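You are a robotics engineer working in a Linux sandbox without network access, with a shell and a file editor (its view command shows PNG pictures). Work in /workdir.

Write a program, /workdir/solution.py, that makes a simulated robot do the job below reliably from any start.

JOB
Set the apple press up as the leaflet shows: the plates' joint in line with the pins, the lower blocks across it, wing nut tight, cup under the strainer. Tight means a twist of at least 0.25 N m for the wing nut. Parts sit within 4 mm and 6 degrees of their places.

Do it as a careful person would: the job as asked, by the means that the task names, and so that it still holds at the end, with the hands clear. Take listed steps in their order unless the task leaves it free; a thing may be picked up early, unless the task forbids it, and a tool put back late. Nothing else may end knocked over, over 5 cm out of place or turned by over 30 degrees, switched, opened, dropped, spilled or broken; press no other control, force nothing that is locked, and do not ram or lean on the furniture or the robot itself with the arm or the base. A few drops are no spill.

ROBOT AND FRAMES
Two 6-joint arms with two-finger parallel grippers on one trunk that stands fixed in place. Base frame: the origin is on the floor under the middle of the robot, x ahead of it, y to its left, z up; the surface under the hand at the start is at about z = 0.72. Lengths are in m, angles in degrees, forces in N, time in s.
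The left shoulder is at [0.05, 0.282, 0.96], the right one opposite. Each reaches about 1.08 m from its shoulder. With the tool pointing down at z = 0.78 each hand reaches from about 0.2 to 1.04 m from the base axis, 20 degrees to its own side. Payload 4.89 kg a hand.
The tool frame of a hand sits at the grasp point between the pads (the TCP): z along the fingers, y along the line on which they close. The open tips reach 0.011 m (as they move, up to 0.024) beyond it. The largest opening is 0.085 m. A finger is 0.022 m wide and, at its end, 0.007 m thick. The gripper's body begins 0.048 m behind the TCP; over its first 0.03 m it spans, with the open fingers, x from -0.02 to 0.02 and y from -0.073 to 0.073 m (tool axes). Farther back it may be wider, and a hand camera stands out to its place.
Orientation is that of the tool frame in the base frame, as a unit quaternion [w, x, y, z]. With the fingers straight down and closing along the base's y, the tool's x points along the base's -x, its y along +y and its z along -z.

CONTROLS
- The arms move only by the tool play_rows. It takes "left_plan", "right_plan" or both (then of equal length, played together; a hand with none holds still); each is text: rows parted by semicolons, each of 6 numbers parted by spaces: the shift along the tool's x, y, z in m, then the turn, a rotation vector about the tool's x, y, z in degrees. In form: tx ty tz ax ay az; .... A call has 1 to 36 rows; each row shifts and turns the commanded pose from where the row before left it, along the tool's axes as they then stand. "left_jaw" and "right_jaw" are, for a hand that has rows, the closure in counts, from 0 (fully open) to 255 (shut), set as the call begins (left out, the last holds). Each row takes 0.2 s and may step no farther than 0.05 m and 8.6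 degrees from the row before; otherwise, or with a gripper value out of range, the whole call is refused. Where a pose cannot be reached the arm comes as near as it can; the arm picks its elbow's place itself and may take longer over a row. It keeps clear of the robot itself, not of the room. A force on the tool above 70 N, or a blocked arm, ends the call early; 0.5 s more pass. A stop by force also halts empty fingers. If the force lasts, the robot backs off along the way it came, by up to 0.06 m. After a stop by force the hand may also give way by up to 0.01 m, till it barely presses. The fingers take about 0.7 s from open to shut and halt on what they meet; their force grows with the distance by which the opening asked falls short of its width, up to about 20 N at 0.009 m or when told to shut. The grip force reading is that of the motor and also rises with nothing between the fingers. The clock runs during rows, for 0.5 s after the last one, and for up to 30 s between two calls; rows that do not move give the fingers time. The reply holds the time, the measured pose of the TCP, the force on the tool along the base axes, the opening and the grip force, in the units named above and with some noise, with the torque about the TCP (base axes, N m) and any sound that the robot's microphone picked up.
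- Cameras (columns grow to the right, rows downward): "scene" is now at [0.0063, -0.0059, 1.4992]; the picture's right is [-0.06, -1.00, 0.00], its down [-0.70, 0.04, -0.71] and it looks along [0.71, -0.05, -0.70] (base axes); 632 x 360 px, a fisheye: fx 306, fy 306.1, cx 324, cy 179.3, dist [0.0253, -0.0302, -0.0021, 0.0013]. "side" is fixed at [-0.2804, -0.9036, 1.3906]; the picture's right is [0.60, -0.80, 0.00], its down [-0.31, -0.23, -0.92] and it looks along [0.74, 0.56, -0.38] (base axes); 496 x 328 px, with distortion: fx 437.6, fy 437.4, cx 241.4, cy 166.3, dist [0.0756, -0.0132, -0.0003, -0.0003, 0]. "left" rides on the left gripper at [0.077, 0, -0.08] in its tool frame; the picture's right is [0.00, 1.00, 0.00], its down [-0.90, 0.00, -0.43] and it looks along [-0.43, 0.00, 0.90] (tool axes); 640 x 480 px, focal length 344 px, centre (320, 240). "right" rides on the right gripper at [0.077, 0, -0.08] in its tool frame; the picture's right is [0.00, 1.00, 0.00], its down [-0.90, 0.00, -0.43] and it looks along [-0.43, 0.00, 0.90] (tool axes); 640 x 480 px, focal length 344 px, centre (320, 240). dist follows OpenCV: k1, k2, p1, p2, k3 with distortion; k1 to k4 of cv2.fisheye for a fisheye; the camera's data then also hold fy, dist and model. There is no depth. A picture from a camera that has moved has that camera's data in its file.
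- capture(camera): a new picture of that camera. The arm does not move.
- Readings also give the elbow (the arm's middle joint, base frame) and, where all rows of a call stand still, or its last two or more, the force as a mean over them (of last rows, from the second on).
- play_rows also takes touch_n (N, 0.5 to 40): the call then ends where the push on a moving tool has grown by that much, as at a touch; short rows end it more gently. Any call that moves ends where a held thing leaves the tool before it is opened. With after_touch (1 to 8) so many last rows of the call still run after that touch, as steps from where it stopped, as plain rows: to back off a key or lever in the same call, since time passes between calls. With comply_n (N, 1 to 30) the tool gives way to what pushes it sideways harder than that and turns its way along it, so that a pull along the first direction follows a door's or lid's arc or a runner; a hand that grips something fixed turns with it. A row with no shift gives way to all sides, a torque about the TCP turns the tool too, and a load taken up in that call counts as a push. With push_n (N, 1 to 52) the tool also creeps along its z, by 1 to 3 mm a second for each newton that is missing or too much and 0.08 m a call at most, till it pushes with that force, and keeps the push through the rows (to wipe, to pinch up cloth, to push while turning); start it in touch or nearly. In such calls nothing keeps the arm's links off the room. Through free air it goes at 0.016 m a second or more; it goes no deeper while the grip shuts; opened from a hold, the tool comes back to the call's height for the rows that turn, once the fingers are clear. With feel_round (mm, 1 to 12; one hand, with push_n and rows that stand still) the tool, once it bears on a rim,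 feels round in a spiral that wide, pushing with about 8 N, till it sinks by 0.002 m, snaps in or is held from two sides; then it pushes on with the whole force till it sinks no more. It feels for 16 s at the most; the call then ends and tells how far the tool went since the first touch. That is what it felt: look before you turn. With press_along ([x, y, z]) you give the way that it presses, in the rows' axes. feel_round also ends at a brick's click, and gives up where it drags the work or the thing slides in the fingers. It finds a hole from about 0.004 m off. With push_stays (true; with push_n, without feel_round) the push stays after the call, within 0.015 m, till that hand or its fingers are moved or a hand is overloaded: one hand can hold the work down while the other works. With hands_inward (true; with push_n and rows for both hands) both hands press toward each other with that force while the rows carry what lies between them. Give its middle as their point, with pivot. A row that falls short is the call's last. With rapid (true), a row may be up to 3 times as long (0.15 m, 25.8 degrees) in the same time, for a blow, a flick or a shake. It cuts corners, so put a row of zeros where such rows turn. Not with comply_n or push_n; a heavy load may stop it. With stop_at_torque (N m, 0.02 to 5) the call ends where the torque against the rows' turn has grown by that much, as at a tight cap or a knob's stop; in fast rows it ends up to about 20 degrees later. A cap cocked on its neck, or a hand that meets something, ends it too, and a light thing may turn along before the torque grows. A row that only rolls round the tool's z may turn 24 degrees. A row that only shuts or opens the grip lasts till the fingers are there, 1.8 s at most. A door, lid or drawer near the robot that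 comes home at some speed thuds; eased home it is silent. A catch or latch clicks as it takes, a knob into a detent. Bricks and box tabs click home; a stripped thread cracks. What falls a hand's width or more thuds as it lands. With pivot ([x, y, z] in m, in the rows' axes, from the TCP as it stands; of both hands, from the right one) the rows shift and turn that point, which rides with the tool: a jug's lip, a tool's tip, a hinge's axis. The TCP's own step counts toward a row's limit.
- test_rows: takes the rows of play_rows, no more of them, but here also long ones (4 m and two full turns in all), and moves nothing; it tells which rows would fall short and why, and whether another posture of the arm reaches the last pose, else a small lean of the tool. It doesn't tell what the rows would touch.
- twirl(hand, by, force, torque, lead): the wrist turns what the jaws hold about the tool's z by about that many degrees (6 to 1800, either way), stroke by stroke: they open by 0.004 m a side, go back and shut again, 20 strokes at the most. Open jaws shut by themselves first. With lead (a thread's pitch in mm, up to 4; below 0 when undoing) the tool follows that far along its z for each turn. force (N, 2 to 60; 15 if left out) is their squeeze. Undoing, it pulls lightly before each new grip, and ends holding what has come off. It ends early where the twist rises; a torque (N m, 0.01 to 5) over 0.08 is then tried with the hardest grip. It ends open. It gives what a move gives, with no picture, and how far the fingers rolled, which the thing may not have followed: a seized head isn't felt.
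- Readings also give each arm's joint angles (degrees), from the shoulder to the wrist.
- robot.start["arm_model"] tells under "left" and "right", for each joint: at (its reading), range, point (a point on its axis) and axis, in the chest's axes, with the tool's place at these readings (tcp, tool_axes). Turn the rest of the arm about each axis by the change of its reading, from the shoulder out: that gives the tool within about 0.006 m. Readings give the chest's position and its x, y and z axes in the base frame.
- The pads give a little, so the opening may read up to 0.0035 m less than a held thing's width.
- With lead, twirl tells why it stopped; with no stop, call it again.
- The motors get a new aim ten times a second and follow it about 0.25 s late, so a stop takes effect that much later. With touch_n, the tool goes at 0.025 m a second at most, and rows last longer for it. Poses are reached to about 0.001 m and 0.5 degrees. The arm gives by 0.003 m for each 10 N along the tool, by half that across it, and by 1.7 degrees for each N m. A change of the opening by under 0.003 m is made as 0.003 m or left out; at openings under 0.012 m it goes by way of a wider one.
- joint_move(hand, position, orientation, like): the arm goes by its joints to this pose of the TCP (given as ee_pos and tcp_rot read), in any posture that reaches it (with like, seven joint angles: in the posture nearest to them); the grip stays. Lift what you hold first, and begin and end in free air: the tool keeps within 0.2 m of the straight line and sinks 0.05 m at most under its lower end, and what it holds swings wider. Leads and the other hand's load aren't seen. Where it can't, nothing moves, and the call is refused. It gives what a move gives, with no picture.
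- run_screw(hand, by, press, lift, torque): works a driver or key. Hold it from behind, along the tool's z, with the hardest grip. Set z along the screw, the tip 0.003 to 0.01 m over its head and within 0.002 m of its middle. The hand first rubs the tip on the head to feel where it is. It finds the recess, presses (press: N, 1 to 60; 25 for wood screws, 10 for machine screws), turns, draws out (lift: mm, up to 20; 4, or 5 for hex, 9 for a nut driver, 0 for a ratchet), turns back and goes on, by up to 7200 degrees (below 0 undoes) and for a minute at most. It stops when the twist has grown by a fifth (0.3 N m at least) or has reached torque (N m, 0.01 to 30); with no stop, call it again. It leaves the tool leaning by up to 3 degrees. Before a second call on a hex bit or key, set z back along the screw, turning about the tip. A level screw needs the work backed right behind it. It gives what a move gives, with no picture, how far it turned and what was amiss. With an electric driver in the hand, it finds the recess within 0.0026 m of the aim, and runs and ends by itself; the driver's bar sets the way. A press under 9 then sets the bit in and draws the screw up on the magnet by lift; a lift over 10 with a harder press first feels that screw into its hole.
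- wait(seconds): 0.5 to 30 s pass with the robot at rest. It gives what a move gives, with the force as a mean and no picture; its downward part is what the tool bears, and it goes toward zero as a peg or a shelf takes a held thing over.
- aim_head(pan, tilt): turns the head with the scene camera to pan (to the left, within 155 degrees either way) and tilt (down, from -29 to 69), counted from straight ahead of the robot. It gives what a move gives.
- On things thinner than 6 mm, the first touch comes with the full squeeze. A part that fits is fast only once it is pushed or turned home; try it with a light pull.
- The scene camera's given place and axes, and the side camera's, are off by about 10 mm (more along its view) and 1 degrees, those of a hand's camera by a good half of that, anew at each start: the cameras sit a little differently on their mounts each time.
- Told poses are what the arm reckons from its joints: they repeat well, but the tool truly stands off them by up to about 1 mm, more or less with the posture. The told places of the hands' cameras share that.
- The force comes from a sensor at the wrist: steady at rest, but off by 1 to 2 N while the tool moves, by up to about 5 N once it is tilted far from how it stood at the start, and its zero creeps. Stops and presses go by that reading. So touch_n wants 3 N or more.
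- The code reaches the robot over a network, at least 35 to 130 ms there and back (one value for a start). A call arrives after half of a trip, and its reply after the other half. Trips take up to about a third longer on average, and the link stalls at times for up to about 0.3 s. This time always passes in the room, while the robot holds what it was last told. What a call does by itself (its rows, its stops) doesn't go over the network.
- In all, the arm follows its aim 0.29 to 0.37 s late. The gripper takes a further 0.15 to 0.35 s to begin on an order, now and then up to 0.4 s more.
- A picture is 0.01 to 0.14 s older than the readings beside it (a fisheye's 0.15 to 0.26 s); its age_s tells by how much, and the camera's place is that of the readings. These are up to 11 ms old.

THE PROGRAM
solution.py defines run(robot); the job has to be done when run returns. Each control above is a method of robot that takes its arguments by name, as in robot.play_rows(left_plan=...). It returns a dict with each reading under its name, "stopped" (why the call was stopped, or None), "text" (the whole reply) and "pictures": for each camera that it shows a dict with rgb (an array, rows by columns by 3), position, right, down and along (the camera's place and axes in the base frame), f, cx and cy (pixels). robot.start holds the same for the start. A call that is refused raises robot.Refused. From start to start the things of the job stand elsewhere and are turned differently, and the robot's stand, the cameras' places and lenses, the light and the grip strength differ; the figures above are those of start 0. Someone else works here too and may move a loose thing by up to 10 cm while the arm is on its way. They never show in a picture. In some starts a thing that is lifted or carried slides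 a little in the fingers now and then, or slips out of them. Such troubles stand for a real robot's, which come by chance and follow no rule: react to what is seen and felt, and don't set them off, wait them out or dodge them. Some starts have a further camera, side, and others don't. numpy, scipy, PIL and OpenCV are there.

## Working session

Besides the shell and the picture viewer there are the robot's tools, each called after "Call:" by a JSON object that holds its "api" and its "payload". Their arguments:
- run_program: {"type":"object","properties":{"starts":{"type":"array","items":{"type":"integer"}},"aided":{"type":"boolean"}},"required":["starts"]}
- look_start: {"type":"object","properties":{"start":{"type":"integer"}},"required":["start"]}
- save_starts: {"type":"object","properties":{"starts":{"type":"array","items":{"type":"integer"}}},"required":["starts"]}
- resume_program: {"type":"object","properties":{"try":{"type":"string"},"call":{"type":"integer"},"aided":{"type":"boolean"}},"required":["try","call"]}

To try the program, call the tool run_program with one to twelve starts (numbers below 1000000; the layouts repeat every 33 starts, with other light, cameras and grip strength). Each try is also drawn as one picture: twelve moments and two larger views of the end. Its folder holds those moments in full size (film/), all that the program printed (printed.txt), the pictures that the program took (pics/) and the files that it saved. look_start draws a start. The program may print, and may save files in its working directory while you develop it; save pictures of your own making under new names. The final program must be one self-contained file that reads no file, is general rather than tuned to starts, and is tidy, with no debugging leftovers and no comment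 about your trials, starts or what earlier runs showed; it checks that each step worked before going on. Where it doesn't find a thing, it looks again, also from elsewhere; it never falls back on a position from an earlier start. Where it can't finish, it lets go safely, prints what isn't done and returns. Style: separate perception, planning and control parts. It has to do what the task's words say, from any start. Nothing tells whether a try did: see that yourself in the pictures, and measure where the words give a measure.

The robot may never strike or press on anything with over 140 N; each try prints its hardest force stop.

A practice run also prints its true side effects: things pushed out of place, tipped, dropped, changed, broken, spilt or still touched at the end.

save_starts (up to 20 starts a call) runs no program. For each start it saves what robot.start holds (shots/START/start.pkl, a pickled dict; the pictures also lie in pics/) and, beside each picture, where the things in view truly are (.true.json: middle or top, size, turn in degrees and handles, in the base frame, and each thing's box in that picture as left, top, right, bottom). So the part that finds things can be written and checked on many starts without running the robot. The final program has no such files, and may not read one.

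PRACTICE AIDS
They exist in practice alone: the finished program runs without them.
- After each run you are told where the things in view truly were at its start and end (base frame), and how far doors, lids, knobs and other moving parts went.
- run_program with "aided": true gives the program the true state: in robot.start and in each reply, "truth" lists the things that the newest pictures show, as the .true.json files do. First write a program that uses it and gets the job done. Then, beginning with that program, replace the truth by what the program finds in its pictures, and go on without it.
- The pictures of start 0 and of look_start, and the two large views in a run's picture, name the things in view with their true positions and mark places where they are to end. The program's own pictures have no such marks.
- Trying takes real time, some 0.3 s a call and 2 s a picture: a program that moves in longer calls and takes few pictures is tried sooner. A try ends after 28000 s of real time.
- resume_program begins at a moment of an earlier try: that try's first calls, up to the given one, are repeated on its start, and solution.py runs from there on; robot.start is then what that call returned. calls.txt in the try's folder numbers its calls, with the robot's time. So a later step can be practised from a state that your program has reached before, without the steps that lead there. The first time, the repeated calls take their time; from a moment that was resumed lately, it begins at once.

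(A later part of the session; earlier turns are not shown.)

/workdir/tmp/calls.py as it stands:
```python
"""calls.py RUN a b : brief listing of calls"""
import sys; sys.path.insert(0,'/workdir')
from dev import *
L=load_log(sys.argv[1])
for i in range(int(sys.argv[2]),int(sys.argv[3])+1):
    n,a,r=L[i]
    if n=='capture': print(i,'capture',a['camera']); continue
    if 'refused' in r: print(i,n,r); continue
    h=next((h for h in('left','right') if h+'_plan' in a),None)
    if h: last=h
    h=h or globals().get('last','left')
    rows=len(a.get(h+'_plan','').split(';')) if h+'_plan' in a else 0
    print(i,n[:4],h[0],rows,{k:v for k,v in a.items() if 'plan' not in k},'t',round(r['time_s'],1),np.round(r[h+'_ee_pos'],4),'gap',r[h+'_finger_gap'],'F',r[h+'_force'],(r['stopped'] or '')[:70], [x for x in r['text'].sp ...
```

Call:
{"api": "run_program", "payload": {"starts": [27,10,12,13,14,15,16,17,19,21,23,25], "aided": true}}

```text
start 27: the program ran to its end; ended at 1110 s after 521 calls; force stops 0; side effects: none; picture: runs/025_start27/film.png
truly, at the start (base frame, m): basket pin middle [0.729, 0.32, 0.757], turned -71.0 degrees; half plate middle [0.622, 0.069, 0.736], turned -70.0 degrees; half plate middle [0.963, 0.182, 0.736], turned -107.0 degrees; oak block middle [0.8, -0.298, 0.731], turned -12.0 degrees; oak block middle [0.584, -0.259, 0.731], turned 97.0 degrees; oak block middle [0.873, -0.633, 0.731], turned 5.0 degrees; oak block middle [0.857, -0.387, 0.731], turned 14.0 degrees; iron pressure disc middle [1.023, -0.018, 0.729], turned -77.0 degrees; brass washer middle [0.68, -0.047, 0.724], turned 41.0 degrees; little strainer middle [0.653, -0.255, 0.73], turned 112.0 degrees; green enamel cup middle [0.676, -0.506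, 0.744], turned 70.0 degrees; wing nut middle [0.771, -0.476, 0.735], turned -44.0 degrees
truly, at the end (base frame, m): basket pin middle [0.837, 0.031, 0.858], turned -160.0 degrees; basket pin middle [0.837, -0.141, 0.858], turned -77.0 degrees; half plate middle [0.805, -0.055, 0.881], turned 90.0 degrees; half plate middle [0.87, -0.056, 0.881], turned -90.0 degrees; oak block middle [0.805, -0.055, 0.912], turned 90.0 degrees; oak block middle [0.871, -0.055, 0.912], turned 90.0 degrees; oak block middle [0.838, -0.023, 0.89], turned 0.0 degrees; oak block middle [0.839, -0.089, 0.89], turned 0.0 degrees; iron pressure disc middle [0.836, -0.056, 0.932], turned -61.0 degrees; brass washer middle [0.838, -0.055, 0.945], turned 55.0 degrees; little strainer middle [0.837, -0.198, 0.799], turned 157.0 degrees; green enamel cup middle [0.838, -0.197, 0.756], turned 131.0 degrees; wing nut middle [0.837, -0.055, 0.965], turned 30.0 degrees
[128] Trying again: the part has slipped out of the fingers.
[302] Trying again: the block was not in the fingers.
[332] Dragging disc [-37. 186.  -0.] [-0.  0.  1.]
[521] The press is set up.

start 10: the program ran to its end; ended at 1044 s after 515 calls; force stops 0; side effects: none; picture: runs/025_start10/film.png
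truly, at the start (base frame, m): basket pin middle [0.658, 0.365, 0.757], turned -111.0 degrees; basket pin middle [0.703, 0.347, 0.757], turned -111.0 degrees; half plate middle [0.742, 0.21, 0.736], turned -45.0 degrees; half plate middle [0.767, 0.471, 0.736], turned 1.0 degrees; oak block middle [0.798, -0.277, 0.731], turned 68.0 degrees; oak block middle [0.57, -0.435, 0.731], turned 6.0 degrees; oak block middle [0.783, -0.482, 0.731], turned -145.0 degrees; oak block middle [0.857, -0.394, 0.731], turned -15.0 degrees; iron pressure disc middle [1.022, 0.101, 0.729], turned -160.0 degrees; brass washer middle [0.78, -0.574, 0.724], turned 130.0 degrees; little strainer middle [0.876, -0.307, 0.73], turned 172.0 degrees; green enamel cup middle [0.632, -0.087, 0.744], turned -44.0 degrees; wing nut middle [0.684, -0.282, 0.735], turned 105.0 degrees; pin holder middle [0.68, 0.356, 0.737], turned -21.0 degrees
truly, at the end (base frame, m): basket pin middle [0.787, 0.081, 0.858], turned 139.0 degrees; basket pin middle [0.787, -0.091, 0.858], turned -127.0 degrees; half plate middle [0.818, -0.006, 0.881], turned -90.0 degrees; half plate middle [0.754, -0.006, 0.881], turned 90.0 degrees; oak block middle [0.82, -0.004, 0.912], turned 91.0 degrees; oak block middle [0.754, -0.005, 0.912], turned 91.0 degrees; oak block middle [0.786, 0.027, 0.89], turned 180.0 degrees; oak block middle [0.79, -0.038, 0.89], turned 0.0 degrees; iron pressure disc middle [0.787, -0.005, 0.932], turned -145.0 degrees; brass washer middle [0.787, -0.005, 0.945], turned -171.0 degrees; little strainer middle [0.786, -0.148, 0.799], turned -143.0 degrees; green enamel cup middle [0.786, -0.147, 0.756], turned -30.0 degrees; wing nut middle [0.787, -0.005, 0.965], turned 143.0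 degrees
[225] Trying again: the part has slipped out of the fingers.
[241] Trying again: the block was not in the fingers.
[270] Adjusting the right lower block [-3.5 -0.5  0.2] [-0.  -0.   0.2]
[515] The press is set up.

start 12: the program ran to its end; ended at 897 s after 419 calls; force stops 0; side effects: none; picture: runs/025_start12/film.png
truly, at the start (base frame, m): basket pin middle [0.714, 0.36, 0.757], turned -114.0 degrees; basket pin middle [0.758, 0.341, 0.757], turned -114.0 degrees; half plate middle [1.07, 0.226, 0.736], turned -52.0 degrees; half plate middle [0.62, 0.107, 0.736], turned -113.0 degrees; oak block middle [0.735, -0.426, 0.731], turned -67.0 degrees; oak block middle [0.703, -0.314, 0.731], turned 15.0 degrees; oak block middle [0.709, -0.522, 0.731], turned -2.0 degrees; oak block middle [0.865, -0.5, 0.731], turned 98.0 degrees; iron pressure disc middle [0.989, 0.4, 0.729], turned 22.0 degrees; brass washer middle [0.686, -0.226, 0.724], turned 1.0 degrees; little strainer middle [0.821, -0.289, 0.73], turned -164.0 degrees; green enamel cup middle [0.944, -0.318, 0.744], turned 48.0 degrees; wing nut middle [0.941, -0.436, 0.735], turned -172.0 degrees; pin holder middle [0.736, 0.351, 0.737], turned -24.0 degrees
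truly, at the end (base frame, m): basket pin middle [0.837, -0.091, 0.858], turned -123.0 degrees; basket pin middle [0.837, 0.081, 0.858], turned 125.0 degrees; half plate middle [0.87, -0.005, 0.881], turned -90.0 degrees; half plate middle [0.806, -0.004, 0.881], turned 90.0 degrees; oak block middle [0.804, -0.004, 0.912], turned 90.0 degrees; oak block middle [0.837, 0.029, 0.89], turned 0.0 degrees; oak block middle [0.838, -0.037, 0.89], turned 0.0 degrees; oak block middle [0.871, -0.003, 0.912], turned -90.0 degrees; iron pressure disc middle [0.838, -0.005, 0.932], turned 8.0 degrees; brass washer middle [0.837, -0.004, 0.945], turned 37.0 degrees; little strainer middle [0.838, -0.148, 0.799], turned -119.0 degrees; green enamel cup middle [0.838, -0.147, 0.756], turned 78.0 degrees; wing nut middle [0.837, -0.005, 0.965], turned -146.0 degrees
[419] The press is set up.

start 13: the program ran to its end; ended at 870 s after 411 calls; force stops 0; side effects: none; picture: runs/025_start13/film.png
truly, at the start (base frame, m): basket pin middle [0.622, 0.385, 0.757], turned -112.0 degrees; basket pin middle [0.666, 0.368, 0.757], turned -112.0 degrees; half plate middle [0.986, 0.252, 0.736], turned -24.0 degrees; half plate middle [0.797, 0.41, 0.736], turned -7.0 degrees; oak block middle [0.785, -0.404, 0.731], turned 78.0 degrees; oak block middle [0.85, -0.535, 0.731], turned -14.0 degrees; oak block middle [0.636, 0.004, 0.731], turned 50.0 degrees; oak block middle [0.963, -0.386, 0.731], turned -124.0 degrees; iron pressure disc middle [0.834, 0.221, 0.729], turned -111.0 degrees; brass washer middle [0.75, -0.264, 0.724], turned -177.0 degrees; little strainer middle [0.67, -0.473, 0.73], turned 33.0 degrees; green enamel cup middle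 [0.878, -0.26, 0.744], turned 58.0 degrees; wing nut middle [0.653, 0.125, 0.735], turned 177.0 degrees; pin holder middle [0.644, 0.376, 0.737], turned -22.0 degrees
truly, at the end (base frame, m): basket pin middle [0.837, -0.041, 0.858], turned -125.0 degrees; basket pin middle [0.838, 0.131, 0.858], turned 172.0 degrees; half plate middle [0.87, 0.046, 0.881], turned -90.0 degrees; half plate middle [0.806, 0.045, 0.881], turned 90.0 degrees; oak block middle [0.869, 0.045, 0.912], turned 90.0 degrees; oak block middle [0.838, 0.077, 0.89], turned 0.0 degrees; oak block middle [0.838, 0.011, 0.89], turned 0.0 degrees; oak block middle [0.804, 0.044, 0.912], turned -90.0 degrees; iron pressure disc middle [0.838, 0.044, 0.932], turned -82.0 degrees; brass washer middle [0.837, 0.045, 0.945], turned -157.0 degrees; little strainer middle [0.837, -0.098, 0.799], turned 137.0 degrees; green enamel cup middle [0.838, -0.098, 0.756], turned 72.0 degrees; wing nut middle [0.837, 0.045, 0.965], turned 170.0 degrees
[411] The press is set up.

start 14: the program ran to its end; ended at 1198 s after 588 calls; force stops 0; side effects: none; picture: runs/025_start14/film.png
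truly, at the start (base frame, m): basket pin middle [0.629, 0.269, 0.757], turned -112.0 degrees; basket pin middle [0.674, 0.251, 0.757], turned -112.0 degrees; half plate middle [0.956, 0.008, 0.736], turned 97.0 degrees; half plate middle [0.627, 0.125, 0.736], turned 125.0 degrees; oak block middle [0.82, -0.411, 0.731], turned -164.0 degrees; oak block middle [0.69, -0.63, 0.731], turned 26.0 degrees; oak block middle [0.514, -0.41, 0.731], turned 53.0 degrees; oak block middle [0.891, -0.585, 0.731], turned -47.0 degrees; iron pressure disc middle [0.835, 0.243, 0.729], turned -150.0 degrees; brass washer middle [0.601, -0.366, 0.724], turned -53.0 degrees; little strainer middle [0.603, -0.503, 0.73], turned -126.0 degrees; green enamel cup middle [0.543, -0.223, 0.744], turned -40.0 degrees; wing nut middle [0.601, -0.043, 0.735], turned -69.0 degrees; pin holder middle [0.652, 0.26, 0.737], turned -22.0 degrees
truly, at the end (base frame, m): basket pin middle [0.737, -0.191, 0.858], turned -36.0 degrees; basket pin middle [0.737, -0.019, 0.858], turned 159.0 degrees; half plate middle [0.769, -0.103, 0.881], turned -90.0 degrees; half plate middle [0.704, -0.104, 0.881], turned 90.0 degrees; oak block middle [0.737, -0.136, 0.89], turned 179.0 degrees; oak block middle [0.704, -0.103, 0.912], turned 90.0 degrees; oak block middle [0.77, -0.102, 0.912], turned 90.0 degrees; oak block middle [0.737, -0.07, 0.89], turned 0.0 degrees; iron pressure disc middle [0.738, -0.104, 0.932], turned -158.0 degrees; brass washer middle [0.737, -0.104, 0.945], turned 7.0 degrees; little strainer middle [0.737, -0.246, 0.799], turned -7.0 degrees; green enamel cup middle [0.737, -0.246, 0.756], turned 51.0 degrees; wing nut middle [0.737, -0.105, 0.965], turned -32.0 degrees
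[64] Trying again: the part has slipped out of the fingers.
[230] Trying again: the plate was not in the fingers.
[275] Trying again: the part has slipped out of the fingers.
[588] The press is set up.

start 15: the program ran to its end; ended at 1322 s after 574 calls; force stops 0; side effects: none; picture: runs/025_start15/film.png
truly, at the start (base frame, m): basket pin middle [0.497, 0.184, 0.757], turned -97.0 degrees; basket pin middle [0.545, 0.178, 0.757], turned -97.0 degrees; half plate middle [0.673, 0.082, 0.736], turned -1.0 degrees; half plate middle [0.768, 0.174, 0.736], turned 179.0 degrees; oak block middle [0.575, -0.545, 0.731], turned 80.0 degrees; oak block middle [0.701, -0.712, 0.731], turned -48.0 degrees; oak block middle [0.649, -0.377, 0.731], turned -32.0 degrees; oak block middle [0.481, -0.507, 0.731], turned 121.0 degrees; iron pressure disc middle [0.757, 0.355, 0.729], turned -94.0 degrees; brass washer middle [0.441, -0.592, 0.724], turned 72.0 degrees; little strainer middle [0.507, -0.323, 0.73], turned 29.0 degrees; green enamel cup middle [0.499, -0.147, 0.744], turned -77.0 degrees; wing nut middle [0.654, -0.504, 0.735], turned -41.0 degrees; pin holder middle [0.521, 0.181, 0.737], turned -7.0 degrees
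truly, at the end (base frame, m): basket pin middle [0.687, -0.191, 0.858], turned -140.0 degrees; basket pin middle [0.687, -0.019, 0.858], turned 155.0 degrees; half plate middle [0.655, -0.105, 0.881], turned 90.0 degrees; half plate middle [0.719, -0.106, 0.881], turned -91.0 degrees; oak block middle [0.719, -0.106, 0.912], turned 90.0 degrees; oak block middle [0.687, -0.138, 0.89], turned 0.0 degrees; oak block middle [0.688, -0.072, 0.89], turned 0.0 degrees; oak block middle [0.654, -0.104, 0.912], turned -89.0 degrees; iron pressure disc middle [0.687, -0.106, 0.932], turned -123.0 degrees; brass washer middle [0.686, -0.105, 0.945], turned -169.0 degrees; little strainer middle [0.617, -0.274, 0.742], turned 68.0 degrees; green enamel cup middle [0.499, -0.147, 0.744], turned -77.0 degrees; wing nut middle [0.687, -0.105, 0.965], turned 21.0 degrees; pin holder middle [0.521, 0.181, 0.737], turned -7.0 degrees
[164] Trying again: the part has slipped out of the fingers.
[257] Trying again: the part has slipped out of the fingers.
[400] Trying again: the part has slipped out of the fingers.
[406] Dragging strainer [  45. -183.   -0.] [ 0.  0. 90.]
[406] Trying again: there is no way to take the strainer.
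[415] Trying again: the strainer has been moved.
[431] Trying again: the strainer was not in the fingers.
[470] Trying again: the strainer has been moved.
[479] Trying again: the strainer has been moved.
[512] Trying again: the strainer has been moved.
[521] Trying again: the strainer has been moved.
[558] Trying again: the strainer has been moved.
[574] Trying again: the strainer was not in the fingers.
ABORT

start 16: the program ran to its end; ended at 1088 s after 512 calls; force stops 0; side effects: none; picture: runs/025_start16/film.png
truly, at the start (base frame, m): basket pin middle [0.659, 0.387, 0.757], turned -101.0 degrees; basket pin middle [0.706, 0.378, 0.757], turned -101.0 degrees; half plate middle [0.489, 0.165, 0.736], turned 2.0 degrees; half plate middle [0.901, 0.39, 0.736], turned -169.0 degrees; oak block middle [0.509, -0.475, 0.731], turned 79.0 degrees; oak block middle [0.637, -0.376, 0.731], turned 23.0 degrees; oak block middle [0.598, -0.213, 0.731], turned 133.0 degrees; oak block middle [0.589, -0.505, 0.731], turned 132.0 degrees; iron pressure disc middle [0.821, 0.236, 0.729], turned -105.0 degrees; brass washer middle [0.669, -0.476, 0.724], turned -62.0 degrees; little strainer middle [0.79, -0.296, 0.73], turned 8.0 degrees; green enamel cup middle [0.512, -0.355, 0.744], turned 18.0 degrees; wing nut middle [0.836, -0.066, 0.735], turned -136.0 degrees; pin holder middle [0.683, 0.383, 0.737], turned -11.0 degrees
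truly, at the end (base frame, m): basket pin middle [0.687, -0.041, 0.858], turned 159.0 degrees; basket pin middle [0.687, 0.131, 0.858], turned 171.0 degrees; half plate middle [0.721, 0.045, 0.881], turned -90.0 degrees; half plate middle [0.655, 0.045, 0.881], turned 90.0 degrees; oak block middle [0.721, 0.045, 0.912], turned 90.0 degrees; oak block middle [0.654, 0.044, 0.912], turned 90.0 degrees; oak block middle [0.688, 0.078, 0.89], turned 180.0 degrees; oak block middle [0.688, 0.011, 0.89], turned 180.0 degrees; iron pressure disc middle [0.688, 0.045, 0.932], turned -68.0 degrees; brass washer middle [0.688, 0.044, 0.945], turned -32.0 degrees; little strainer middle [0.688, -0.099, 0.799], turned 39.0 degrees; green enamel cup middle [0.689, -0.098, 0.756], turned 139.0 degrees; wing nut middle [0.687, 0.045, 0.965], turned -145.0 degrees
[90] Trying again: the part has slipped out of the fingers.
[290] Trying again: the part has slipped out of the fingers.
[337] Trying again: the part has slipped out of the fingers.
[512] The press is set up.

start 17: the program ran to its end; ended at 1010 s after 399 calls; force stops 0; side effects: none; picture: runs/025_start17/film.png
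truly, at the start (base frame, m): basket pin middle [0.678, 0.404, 0.757], turned -84.0 degrees; basket pin middle [0.726, 0.409, 0.757], turned -84.0 degrees; half plate middle [0.828, 0.249, 0.736], turned -61.0 degrees; half plate middle [0.905, 0.427, 0.736], turned -81.0 degrees; oak block middle [0.654, -0.258, 0.731], turned -91.0 degrees; oak block middle [0.554, -0.351, 0.731], turned 107.0 degrees; oak block middle [0.714, -0.263, 0.731], turned -80.0 degrees; oak block middle [0.589, -0.128, 0.731], turned 49.0 degrees; iron pressure disc middle [0.984, 0.144, 0.729], turned -112.0 degrees; brass washer middle [0.769, -0.33, 0.724], turned -89.0 degrees; little strainer middle [0.867, -0.522, 0.73], turned 125.0 degrees; green enamel cup middle [0.816, -0.256, 0.744], turned -87.0 degrees; wing nut middle [0.883, -0.317, 0.735], turned 0.0 degrees; pin holder middle [0.702, 0.406, 0.737], turned 6.0 degrees
truly, at the end (base frame, m): basket pin middle [0.787, 0.131, 0.858], turned 179.0 degrees; basket pin middle [0.749, -0.451, 0.726], turned -105.0 degrees; half plate middle [0.828, 0.249, 0.736], turned -61.0 degrees; half plate middle [0.905, 0.427, 0.736], turned -81.0 degrees; oak block middle [0.654, -0.258, 0.731], turned -91.0 degrees; oak block middle [0.554, -0.351, 0.731], turned 107.0 degrees; oak block middle [0.714, -0.263, 0.731], turned -80.0 degrees; oak block middle [0.589, -0.128, 0.731], turned 49.0 degrees; iron pressure disc middle [0.984, 0.144, 0.729], turned -112.0 degrees; brass washer middle [0.769, -0.33, 0.724], turned -89.0 degrees; little strainer middle [0.867, -0.522, 0.73], turned 125.0 degrees; green enamel cup middle [0.816, -0.256, 0.744], turned -87.0 degrees; wing nut middle [0.883, -0.317, 0.735], turned 0.0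 degrees; leaflet middle [1.048, -0.331, 0.853], turned -90.0 degrees
[134] Trying again: the pin by the spout does not sit as it should.
[139] Trying again: the pin has been moved.
[152] Dragging pin [-57. -48. 148.] [-73.  60.  80.]
[152] Trying again: there is no way to take the pin.
[167] Trying again: the pin has been moved.
[179] Trying again: the pin has been moved.
[187] Dragging pin [146.  -7.  15.] [ 0.  0. -0.]
[194] Trying again: the pin has been moved.
[213] Trying again: the pin was not in the fingers.
[235] Trying again: the pin was not in the fingers.
[254] Trying again: the pin was not in the fingers.
[386] Trying again: the pin by the spout does not go in.
[389] Trying again: the pin has been moved.
[399] Trying again: the pin was not in the fingers.
ABORT

start 19: the program ran to its end; ended at 861 s after 421 calls; force stops 0; side effects: none; picture: runs/025_start19/film.png
truly, at the start (base frame, m): basket pin middle [0.813, 0.358, 0.757], turned -104.0 degrees; basket pin middle [0.859, 0.347, 0.757], turned -104.0 degrees; half plate middle [0.587, -0.026, 0.736], turned 177.0 degrees; half plate middle [0.705, 0.225, 0.736], turned -89.0 degrees; oak block middle [0.662, -0.459, 0.731], turned 18.0 degrees; oak block middle [0.813, -0.61, 0.731], turned 158.0 degrees; oak block middle [0.871, -0.306, 0.731], turned 105.0 degrees; oak block middle [0.965, -0.542, 0.731], turned -126.0 degrees; iron pressure disc middle [1.036, 0.118, 0.729], turned -121.0 degrees; brass washer middle [0.755, -0.373, 0.724], turned 158.0 degrees; little strainer middle [0.943, -0.392, 0.73], turned -75.0 degrees; green enamel cup middle [0.794, -0.52, 0.744], turned -39.0 degrees; wing nut middle [0.855, -0.415, 0.735], turned 161.0 degrees
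truly, at the end (base frame, m): basket pin middle [0.837, -0.141, 0.858], turned -114.0 degrees; basket pin middle [0.837, 0.03, 0.858], turned 180.0 degrees; half plate middle [0.806, -0.055, 0.881], turned 90.0 degrees; half plate middle [0.87, -0.056, 0.881], turned -90.0 degrees; oak block middle [0.838, -0.087, 0.89], turned 0.0 degrees; oak block middle [0.804, -0.054, 0.912], turned -89.0 degrees; oak block middle [0.87, -0.054, 0.912], turned 90.0 degrees; oak block middle [0.838, -0.022, 0.89], turned -180.0 degrees; iron pressure disc middle [0.836, -0.055, 0.932], turned -127.0 degrees; brass washer middle [0.838, -0.055, 0.945], turned -142.0 degrees; little strainer middle [0.837, -0.198, 0.799], turned -30.0 degrees; green enamel cup middle [0.832, -0.201, 0.756], turned 7.0 degrees; wing nut middle [0.837, -0.055, 0.965], turned -145.0 degrees
[412] Adjusting the cup [ 6.9  0.8 -0.1] [0. 0. 0.]
[421] The press is set up.

start 21: the program ran to its end; ended at 960 s after 479 calls; force stops 0; side effects: none; picture: runs/025_start21/film.png
truly, at the start (base frame, m): basket pin middle [0.536, 0.358, 0.757], turned -87.0 degrees; basket pin middle [0.584, 0.361, 0.757], turned -87.0 degrees; half plate middle [0.499, 0.182, 0.736], turned -81.0 degrees; half plate middle [0.75, 0.338, 0.736], turned -35.0 degrees; oak block middle [0.768, -0.24, 0.731], turned -23.0 degrees; oak block middle [0.75, -0.349, 0.731], turned 114.0 degrees; oak block middle [0.836, -0.006, 0.731], turned 104.0 degrees; oak block middle [0.511, -0.216, 0.731], turned -76.0 degrees; iron pressure disc middle [0.931, 0.406, 0.729], turned 27.0 degrees; brass washer middle [0.48, -0.101, 0.724], turned 103.0 degrees; little strainer middle [0.765, -0.162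, 0.73], turned 151.0 degrees; green enamel cup middle [0.65, -0.259, 0.744], turned -172.0 degrees; wing nut middle [0.531, -0.339, 0.735], turned -47.0 degrees; pin holder middle [0.56, 0.359, 0.737], turned 3.0 degrees
truly, at the end (base frame, m): basket pin middle [0.687, 0.009, 0.858], turned -150.0 degrees; basket pin middle [0.687, 0.18, 0.858], turned 143.0 degrees; half plate middle [0.72, 0.096, 0.881], turned -90.0 degrees; half plate middle [0.656, 0.096, 0.881], turned 90.0 degrees; oak block middle [0.688, 0.063, 0.89], turned 0.0 degrees; oak block middle [0.688, 0.129, 0.89], turned -180.0 degrees; oak block middle [0.654, 0.096, 0.912], turned 91.0 degrees; oak block middle [0.72, 0.096, 0.912], turned -90.0 degrees; iron pressure disc middle [0.687, 0.096, 0.932], turned -22.0 degrees; brass washer middle [0.687, 0.096, 0.945], turned 82.0 degrees; little strainer middle [0.687, -0.047, 0.799], turned -179.0 degrees; green enamel cup middle [0.687, -0.046, 0.756], turned -142.0 degrees; wing nut middle [0.687, 0.095, 0.965], turned 38.0 degrees
[479] The press is set up.

start 23: the program ran to its end; ended at 943 s after 452 calls; force stops 0; side effects: none; picture: runs/025_start23/film.png
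truly, at the start (base frame, m): basket pin middle [0.818, 0.401, 0.757], turned -94.0 degrees; basket pin middle [0.866, 0.398, 0.757], turned -94.0 degrees; half plate middle [0.568, -0.074, 0.736], turned -137.0 degrees; half plate middle [1.02, 0.135, 0.736], turned 97.0 degrees; oak block middle [0.946, -0.382, 0.731], turned -62.0 degrees; oak block middle [0.568, -0.506, 0.731], turned -118.0 degrees; oak block middle [0.787, -0.271, 0.731], turned -145.0 degrees; oak block middle [0.913, -0.256, 0.731], turned 88.0 degrees; iron pressure disc middle [0.724, 0.21, 0.729], turned -156.0 degrees; brass washer middle [0.874, -0.476, 0.724], turned 10.0 degrees; little strainer middle [0.575, -0.212, 0.73], turned 3.0 degrees; green enamel cup middle [0.783, -0.528, 0.744], turned -114.0 degrees; wing nut middle [0.708, -0.395, 0.735], turned -44.0 degrees
truly, at the end (base frame, m): basket pin middle [0.787, 0.081, 0.858], turned 150.0 degrees; basket pin middle [0.787, -0.092, 0.858], turned -112.0 degrees; half plate middle [0.755, -0.005, 0.881], turned 90.0 degrees; half plate middle [0.819, -0.005, 0.881], turned -90.0 degrees; oak block middle [0.79, 0.029, 0.89], turned 0.0 degrees; oak block middle [0.819, -0.003, 0.912], turned -90.0 degrees; oak block middle [0.787, -0.037, 0.89], turned 180.0 degrees; oak block middle [0.753, -0.004, 0.912], turned 90.0 degrees; iron pressure disc middle [0.788, -0.006, 0.932], turned -172.0 degrees; brass washer middle [0.788, -0.004, 0.945], turned 55.0 degrees; little strainer middle [0.787, -0.148, 0.799], turned 34.0 degrees; green enamel cup middle [0.787, -0.146, 0.756], turned -54.0 degrees; wing nut middle [0.787, -0.005, 0.965], turned 33.0 degrees
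[241] Adjusting the left lower block [-3.  -0.2  0.4] [-0.   0.  -0.5]
[452] The press is set up.

start 25: the program ran to its end; ended at 912 s after 424 calls; force stops 0; side effects: none; picture: runs/025_start25/film.png
truly, at the start (base frame, m): basket pin middle [0.523, 0.328, 0.757], turned -54.0 degrees; basket pin middle [0.562, 0.356, 0.757], turned -54.0 degrees; half plate middle [0.567, 0.176, 0.736], turned 90.0 degrees; half plate middle [0.717, 0.261, 0.736], turned 68.0 degrees; oak block middle [0.681, -0.465, 0.731], turned -19.0 degrees; oak block middle [0.819, -0.584, 0.731], turned 44.0 degrees; oak block middle [0.506, -0.359, 0.731], turned -11.0 degrees; oak block middle [0.785, -0.349, 0.731], turned 105.0 degrees; iron pressure disc middle [0.853, 0.375, 0.729], turned 118.0 degrees; brass washer middle [0.87, -0.321, 0.724], turned -64.0 degrees; little strainer middle [0.653, -0.581, 0.73], turned 72.0 degrees; green enamel cup middle [0.912, -0.093, 0.744], turned -77.0 degrees; wing nut middle [0.891, -0.212, 0.735], turned -139.0 degrees
truly, at the end (base frame, m): basket pin middle [0.737, -0.091, 0.858], turned -80.0 degrees; basket pin middle [0.737, 0.081, 0.858], turned -136.0 degrees; half plate middle [0.771, -0.005, 0.881], turned -89.0 degrees; half plate middle [0.706, -0.005, 0.881], turned 90.0 degrees; oak block middle [0.739, -0.038, 0.89], turned 0.0 degrees; oak block middle [0.739, 0.028, 0.89], turned 0.0 degrees; oak block middle [0.705, -0.004, 0.912], turned 90.0 degrees; oak block middle [0.77, -0.005, 0.912], turned -90.0 degrees; iron pressure disc middle [0.738, -0.005, 0.932], turned 67.0 degrees; brass washer middle [0.738, -0.005, 0.945], turned -19.0 degrees; little strainer middle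 [0.738, -0.148, 0.799], turned 133.0 degrees; green enamel cup middle [0.738, -0.147, 0.756], turned -91.0 degrees; wing nut middle [0.737, -0.005, 0.965], turned 148.0 degrees
[211] Trying again: the block was not in the fingers.
[424] The press is set up.
```

```bash
cd /workdir; tail -12 runs/025_start19/debug.txt; python tmp/calls.py 025_start19 392 421; echo; cat runs/025_start17/debug.txt | head -70
```

```text
[363] plan right the strainer 1.29 lean 0  [338. 106.  -0.] [ -0.  -0. 105.]
[375]    held 0.67 [ 1.2  0.1 -0.6] [ 0.  -0.4  0. ]
[382]    lower the strainer True [-0.1 -0.5 -0.1]
[386]    sits 0.79 [-0.9  0.5 -0.1] [ 0. -0.  0.] miss 0.27
[386] plan right the cup 1.39 lean 40  [466. -43.   1.] [ 0. -0. 90.]
[400]    held 0.68 [-0.  -0.1  0.9] [-0.  -0.6 -0. ]
[408]    lower the cup True [0.2 0.5 0.8]
[412]    sits 0.66 [ 6.9  0.8 -0.1] [0. 0. 0.] miss 1.73
[412] Adjusting the cup [ 6.9  0.8 -0.1] [0. 0. 0.]
[420]    sits 0.66 [-1.   1.2 -0. ] [ 0.  0. -0.] miss 0.38
[421] The press is set up.
[421] wall 923 cpu 83
392 play r 1 {} t 804.3 [ 0.7904 -0.5191  0.8085] gap 0.068 F [1.8, -1.9, 0.5]  []
393 play r 11 {'touch_n': 5.0} t 807.2 [ 0.7907 -0.5189  0.7689] gap 0.068 F [1.2, -1.5, 0.6]  []
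394 play r 3 {'right_jaw': 255} t 809.7 [ 0.7906 -0.5189  0.769 ] gap 0.0554 F [1.9, -1.9, 0.9]  []
395 play r 3 {} t 811.0 [ 0.7908 -0.5189  0.8085] gap 0.0554 F [1.5, -1.9, -0.7]  []
396 play r 18 {} t 815.4 [ 0.7725 -0.2534  0.81  ] gap 0.0554 F [1.5, -1.1, 0.8]  []
397 wait r 0 {'seconds': 0.5} t 816.5 [ 0.7724 -0.2535  0.8098] gap 0.0554 F [1.4, -1.2, 1.0]  []
398 play r 1 {} t 817.3 [ 0.7699 -0.254   0.8082] gap 0.0554 F [1.6, -1.6, 1.2]  []
399 wait r 0 {'seconds': 0.5} t 818.4 [ 0.77   -0.254   0.8082] gap 0.0554 F [1.6, -1.6, 0.9]  []
400 capture right
401 play r 1 {} t 819.9 [ 0.7702 -0.254   0.8081] gap 0.0554 F [1.5, -1.8, 0.8]  []
402 wait r 0 {'seconds': 0.5} t 820.9 [ 0.7701 -0.254   0.8081] gap 0.0554 F [1.7, -1.8, 1.2]  []
403 play r 1 {} t 821.8 [ 0.7702 -0.2538  0.8078] gap 0.0554 F [1.8, -1.7, 1.1]  []
404 play r 8 {'touch_n': 5.0} t 824.1 [ 0.7823 -0.244   0.7826] gap 0.0554 F [1.0, -1.7, 0.9]  []
405 play r 18 {'touch_n': 5.0} t 828.4 [ 0.8352 -0.1985  0.7816] gap 0.0554 F [1.3, -1.7, 0.4]  []
406 wait r 0 {'seconds': 0.5} t 829.4 [ 0.8351 -0.1987  0.7814] gap 0.0554 F [1.1, -1.6, 0.7]  []
407 play r 1 {} t 830.3 [ 0.8353 -0.1985  0.784 ] gap 0.0554 F [1.5, -0.9, 0.9]  []
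408 play r 4 {'touch_n': 5.0} t 831.8 [ 0.8354 -0.1987  0.7807] gap 0.0554 F [1.5, -1.2, 2.1] stopped in row 4 (right hand): the force on the tool changed by as muc []
409 play r 2 {'right_jaw': 68} t 833.1 [ 0.8355 -0.1987  0.7808] gap 0.0624 F [1.1, -1.7, 1.8]  []
410 play r 8 {} t 835.4 [ 0.77   -0.2542  0.8081] gap 0.0624 F [1.8, -0.9, 0.7]  []
411 wait r 0 {'seconds': 0.5} t 836.4 [ 0.7701 -0.254   0.8083] gap 0.0624 F [1.5, -1.7, 0.8]  []
412 capture right
413 play r 29 {'touch_n': 5.0} t 843.1 [ 0.8397 -0.1931  0.7785] gap 0.0624 F [1.7, -1.1, 1.8]  []
414 play r 3 {'right_jaw': 255} t 845.5 [ 0.8397 -0.1932  0.7787] gap 0.0554 F [1.8, -1.4, 1.7]  []
415 play r 6 {'touch_n': 8} t 847.3 [ 0.8352 -0.1985  0.7818] gap 0.0554 F [1.9, -1.0, 0.9]  []
416 play r 4 {'touch_n': 5.0} t 849.0 [ 0.8353 -0.1982  0.7783] gap 0.0554 F [2.1, -0.9, 1.6] stopped in row 4 (right hand): the force on the tool changed by as muc []
417 play r 2 {'right_jaw': 68} t 850.5 [ 0.8353 -0.1982  0.7784] gap 0.0624 F [1.9, -1.1, 1.7]  []
418 play r 8 {} t 852.7 [ 0.7695 -0.2548  0.8084] gap 0.0624 F [1.6, -1.4, 1.5]  []
419 wait r 0 {'seconds': 0.5} t 853.8 [ 0.7697 -0.2547  0.8082] gap 0.0624 F [2.0, -1.5, 1.3]  []
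420 capture right
421 play r 32 {'right_jaw': 0} t 861.2 [ 0.3082 -0.6668  1.1097] gap 0.0851 F [0.4, 0.2, -0.2]  []

[30] calibrated 6 0.79 [  1.61   5.67 -11.47   0.19   0.72  -0.27   1.01  -0.91   0.72  -0.07]
[52] calibrated 6 0.68 [-0.95  5.89  5.15 -0.83  0.26 -0.32  1.01  0.34 -3.53  0.19]
[52] missing []
[52] plan left the pin opposite the spout 1.29 lean 10  [-359. -110.    4.] [ -0.   0. 105.]
[64]    held 0.8 [ 4.3 -0.3  2.2] [-0.3 -0.9 -0. ]
[71]    lower the pin opposite the spout True [ 0.  -1.2  1.7]
[75]    sits 0.75 [-0.5 -0.2 -3.8] [0.1 0.  0. ] miss 0.76
[75] plan left the pin by the spout 1.53 lean 10  [-362.  -64.    4.] [ 0. -0. 75.]
[90]    held 0.82 [12.4 -0.7  3.5] [-0.6 -9.4 -0. ]
[98]    lower the pin by the spout False [-0.4 -0.3 70.9]
[101]    held 0.54 [ 0.2 -0.7  0.6] [-0.4  0.1  0. ]
[109]    lower the pin by the spout False [ 0.2  0.  71.4]
[112]    held 0.54 [0.2 0.5 0.6] [ 0.2  0.  -0. ]
[120]    lower the pin by the spout False [ 0.1 -0.7 71.6]
[123]    held 0.73 [-11.8   1.6   2.2] [ 1.5 18.1 -0.1]
[130]    lower the pin by the spout True [-1.5  1.   0.6]
[134]    sits 0.34 [ 0.   0.2 17.7] [ 0. -0.  0.] miss 3.55
[134] Trying again: the pin by the spout does not sit as it should.
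[134] plan left the pin by the spout 1.43 lean 10  [ 86.  -0. 123.] [ 0.  0. 90.]
[139] Trying again: the pin has been moved.
[152] search pin True [149, 152] [-57. -48. 148.] [-73.  60.  80.]
[152] Dragging pin [-57. -48. 148.] [-73.  60.  80.]
[152] Trying again: there is no way to take the pin.
[161] search pin True [158, 161] [158.  96.   4.] [ 0.  0. 90.]
[161] plan right the pin by the spout 1.46 lean 10  [158.  96.   4.] [ 0.  0. 75.]
[167] Trying again: the pin has been moved.
[173] search pin True [170, 173] [-24.  23. 168.] [ 108.   24. -118.]
[173] plan left the pin by the spout 4.64 lean 30  [-24.  23. 168.] [ 108.   24. -118.]
[179] Trying again: the pin has been moved.
[187] search pin True [182, 187] [146.  -7.  15.] [ 0.  0. -0.]
[187] Dragging pin [146.  -7.  15.] [ 0.  0. -0.]
[194] Trying again: the pin has been moved.
[200] search pin True [197, 200] [-26. -73. 148.] [-91.  45.  99.]
[200] plan left the pin on a free spot 6.72 lean 42  [-26. -73. 148.] [-92.  31.  89.]
[213] Trying again: the pin was not in the fingers.
[219] search pin True [216, 219] [ 56.  30. 148.] [ 60.  69. -65.]
[219] plan right the pin by the spout 5.14 lean 42  [ 56.  30. 148.] [ 43.  88. -88.]
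[235] Trying again: the pin was not in the fingers.
[243] search pin True [238, 243] [-72.  -8. 148.] [ 41.  78. -45.]
[243] plan right the pin by the spout 4.91 lean 42  [-72.  -8. 148.] [ 58.  63. -21.]
[254] Trying again: the pin was not in the fingers.
[263] search pin True [260, 263] [ 98.  -6. 104.] [ 0. -0.  0.]
[263] plan right the pin by the spout 2.02 lean 10  [ 98.  -6. 104.] [ -0.  -0. 165.]
[276]    held 0.77 [-0.7  0.2 -0.7] [ 0.2  0.3 -0. ]
[284]    lower the pin by the spout False [-0.3  0.3 71.2]
[287]    held 0.77 [-0.2  0.3 -1. ] [ 0.2  0.  -0. ]
[295]    lower the pin by the spout False [-1.   0.7 70.7]
[298]    held 0.75 [-0.3 -0.4 -0.9] [-0.2  0.   0. ]
[306]    lower the pin by the spout False [-0.8  0.6 70.8]
[309]    held 0.74 [-1.1 -0.3 -0.8] [-0.2  0.6  0. ]
[317]    lower the pin by the spout False [-0.6  0.9 71.2]
[320]    held 0.74 [-0.7 -0.2 -0.9] [-0.2  0.3  0. ]
[328]    lower the pin by the spout False [ 0.3  0.6 71.4]
[331]    held 0.74 [-0.1  0.5 -1.1] [ 0.4 -0.1  0. ]
[339]    lower the pin by the spout False [-0.1 -0.1 71.2]
[342]    held 0.72 [-0.4  0.6 -1.1] [ 0.4  0.1 -0. ]
[350]    lower the pin by the spout False [-0.4  0.3 70.5]
[353]    held 0.74 [-0.2 -0.  -1. ] [ 0.  -0.1  0. ]
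[361]    lower the pin by the spout False [-0.   0.5 71.3]
[364]    held 0.73 [-0.6 -0.  -1. ] [ 0.   0.1 -0. ]
[372]    lower the pin by the spout False [ 0.4  0.6 71.5]
[375]    held 0.78 [-0.5  1.2 -1.2] [ 0.7  0.1 -0. ]
[382]    lower the pin on a free spot True [ 0.1  0.2 -3. ]
[386]    sits 0.62 [5.9 1.8 0. ] [-0.2  0.  -0. ] miss 1.54
[386] Trying again: the pin by the spout does not go in.
[386] plan right the pin by the spout 1.11 lean 10  [490. -54.   4.] [-0. -0. 75.]
[389] Trying again: the pin has been moved.
[389] plan right the pin by the spout 1.11 lean 10  [492. -47.   4.] [-0. -0. 75.]
[399] Trying again: the pin was not in the fingers.
[399] wall 1316 cpu 408
```

```bash
cd /workdir; tail -42 runs/025_start15/debug.txt; python tmp/calls.py 025_start15 388 408
```

```text
[315]    sits 0.85 [ 0.  -1.1 -0.5] [-0.  0.  0.] miss 0.19
[315] plan right the washer 1.27 lean 12  [ 487. -246.   -0.] [-0. -0. 30.]
[328]    held 0.73 [-0.5 -0.1  0.1] [-0.  -0.3 -0. ]
[335]    lower the washer True [ 0.1 -0.4 -0.6]
[339]    sits 0.76 [-1.  -0.2  0.3] [ 0. -0.  0.] miss 0.17
[339] plan right the wing nut 0.42 lean 0  [400. -32.  -0.] [ 0.  0. 49.]
[353]    held 0.54 [-0.3 -0.   0.4] [-0.1 -0.   0.8]
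[363]    lower the wing nut True [ 0.4 -0.3 -1.6]
[365]    sits 0.27 [0. 0. 0.] [  0.   0. -70.] miss 0.0
[383] wrench 2168 (np.float64(2187.5528163113227), True) of 2250
[385] plan right the strainer 1.27 lean 0  [ 219. -180.   -0.] [ -0.   0. 105.]
[397] let go 0.0 [176. -24. 130.] [-171.   56.    0.]
[400] Trying again: the part has slipped out of the fingers.
[406] search strainer True [403, 406] [  45. -183.   -0.] [ 0.  0. 90.]
[406] Dragging strainer [  45. -183.   -0.] [ 0.  0. 90.]
[406] Trying again: there is no way to take the strainer.
[412] search strainer True [409, 412] [  25. -185.    0.] [ 0.  0. 90.]
[412] plan right the strainer 1.27 lean 0  [  25. -185.    0.] [  0.   0. 105.]
[415] Trying again: the strainer has been moved.
[422] search strainer True [418, 422] [  41. -190.    0.] [-0. -0. 90.]
[422] plan right the strainer 1.4 lean 0  [  41. -190.    0.] [ -0.  -0. 135.]
[431] Trying again: the strainer was not in the fingers.
[437] search strainer True [434, 437] [  46. -186.    0.] [-0.  0. 90.]
[467] search cup False [440, 443, 446, 449, 452, 455, 458, 461, 464, 467] None
[467] plan right the strainer 1.4 lean 0  [  37. -188.    0.] [ -0.   0. 135.]
[470] Trying again: the strainer has been moved.
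[476] search strainer True [473, 476] [  31. -175.    0.] [-0.  0. 90.]
[476] plan right the strainer 1.27 lean 0  [  31. -175.    0.] [ -0.   0. 135.]
[479] Trying again: the strainer has been moved.
[509] search cup False [482, 485, 488, 491, 494, 497, 500, 503, 506, 509] None
[509] plan right the strainer 1.4 lean 0  [  37. -186.   -0.] [ -0.  -0. 135.]
[512] Trying again: the strainer has been moved.
[518] search strainer True [515, 518] [  31. -176.    0.] [ 0.  0. 90.]
[518] plan right the strainer 1.27 lean 0  [  31. -176.    0.] [  0.  -0. 135.]
[521] Trying again: the strainer has been moved.
[555] search cup False [524, 527, 530, 533, 536, 539, 542, 547, 552, 555] None
[555] plan right the strainer 1.4 lean 0  [  38. -183.   -0.] [ -0.   0. 135.]
[558] Trying again: the strainer has been moved.
[564] search strainer True [561, 564] [  43. -188.   -0.] [ 0.  0. 90.]
[564] plan right the strainer 1.25 lean 0  [  43. -188.   -0.] [  0.  -0. 120.]
[574] Trying again: the strainer was not in the fingers.
[574] wall 1326 cpu 232
388 capture right
389 play r 1 {} t 858.8 [ 0.5064 -0.3255  0.8008] gap 0.0559 F [-0.6, -0.5, -0.8]  []
390 wait r 0 {'seconds': 0.5} t 859.9 [ 0.5064 -0.3257  0.8009] gap 0.0559 F [-0.7, -0.4, -0.6]  []
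391 play r 1 {} t 860.8 [ 0.5063 -0.3229  0.801 ] gap 0.0559 F [0.0, -0.1, -0.9]  []
392 wait r 0 {'seconds': 0.5} t 861.9 [ 0.5063 -0.3228  0.8008] gap 0.0559 F [-0.1, -0.2, -0.8]  []
393 play r 1 {} t 862.8 [ 0.5062 -0.3238  0.7957] gap 0.0559 F [0.1, -0.5, -0.6]  []
394 play r 11 {'touch_n': 5.0} t 865.8 [ 0.5068 -0.324   0.7558] gap 0.0559 F [-0.6, -0.1, -0.5]  []
395 play r 3 {'right_jaw': 255} t 868.1 [ 0.5068 -0.3239  0.7558] gap 0.0417 F [-0.7, 0.0, -0.7]  []
396 play r 3 {} t 869.5 [ 0.5067 -0.3237  0.796 ] gap 0.0417 F [0.1, -0.7, -1.7]  []
397 play r 15 {} t 872.5 [ 0.6629 -0.281   0.8503] gap 0.0 F [-0.5, -0.1, -1.8] stopped in row 12 (right hand): the held thing left the tool; the comm []
398 wait r 0 {'seconds': 0.5} t 873.6 [ 0.663  -0.2809  0.8504] gap 0.0 F [-0.3, 0.2, -1.5]  []
399 play r 2 {'right_jaw': 234} t 875.1 [ 0.663  -0.281   0.8504] gap 0.008 F [-0.4, -0.1, -1.6]  []
400 play r 3 {'touch_n': 8} t 876.6 [ 0.6626 -0.2808  0.8704] gap 0.008 F [-0.3, -0.5, -1.3]  []
401 play r 14 {'right_jaw': 0} t 880.4 [ 0.6145 -0.2858  1.1102] gap 0.0852 F [0.5, -0.3, -1.1]  []
402 wait r 0 {'seconds': 0.5} t 881.5 [ 0.6146 -0.2857  1.1101] gap 0.0852 F [0.5, -0.3, -1.0]  []
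403 capture right
404 play r 20 {'right_jaw': 0} t 886.6 [ 0.6146 -0.2854  1.1102] gap 0.0852 F [-0.3, -0.3, -1.1]  []
405 wait r 0 {'seconds': 0.5} t 887.7 [ 0.6146 -0.2855  1.1102] gap 0.0852 F [-0.1, -0.2, -1.1]  []
406 capture right
407 play r 34 {'right_jaw': 0} t 903.9 [ 0.4745 -0.2851  1.04  ] gap 0.0848 F [1.0, -0.1, -1.7]  []
408 wait r 0 {'seconds': 0.5} t 905.0 [ 0.4745 -0.2851  1.0399] gap 0.0848 F [0.9, 0.0, -1.5]  []
```

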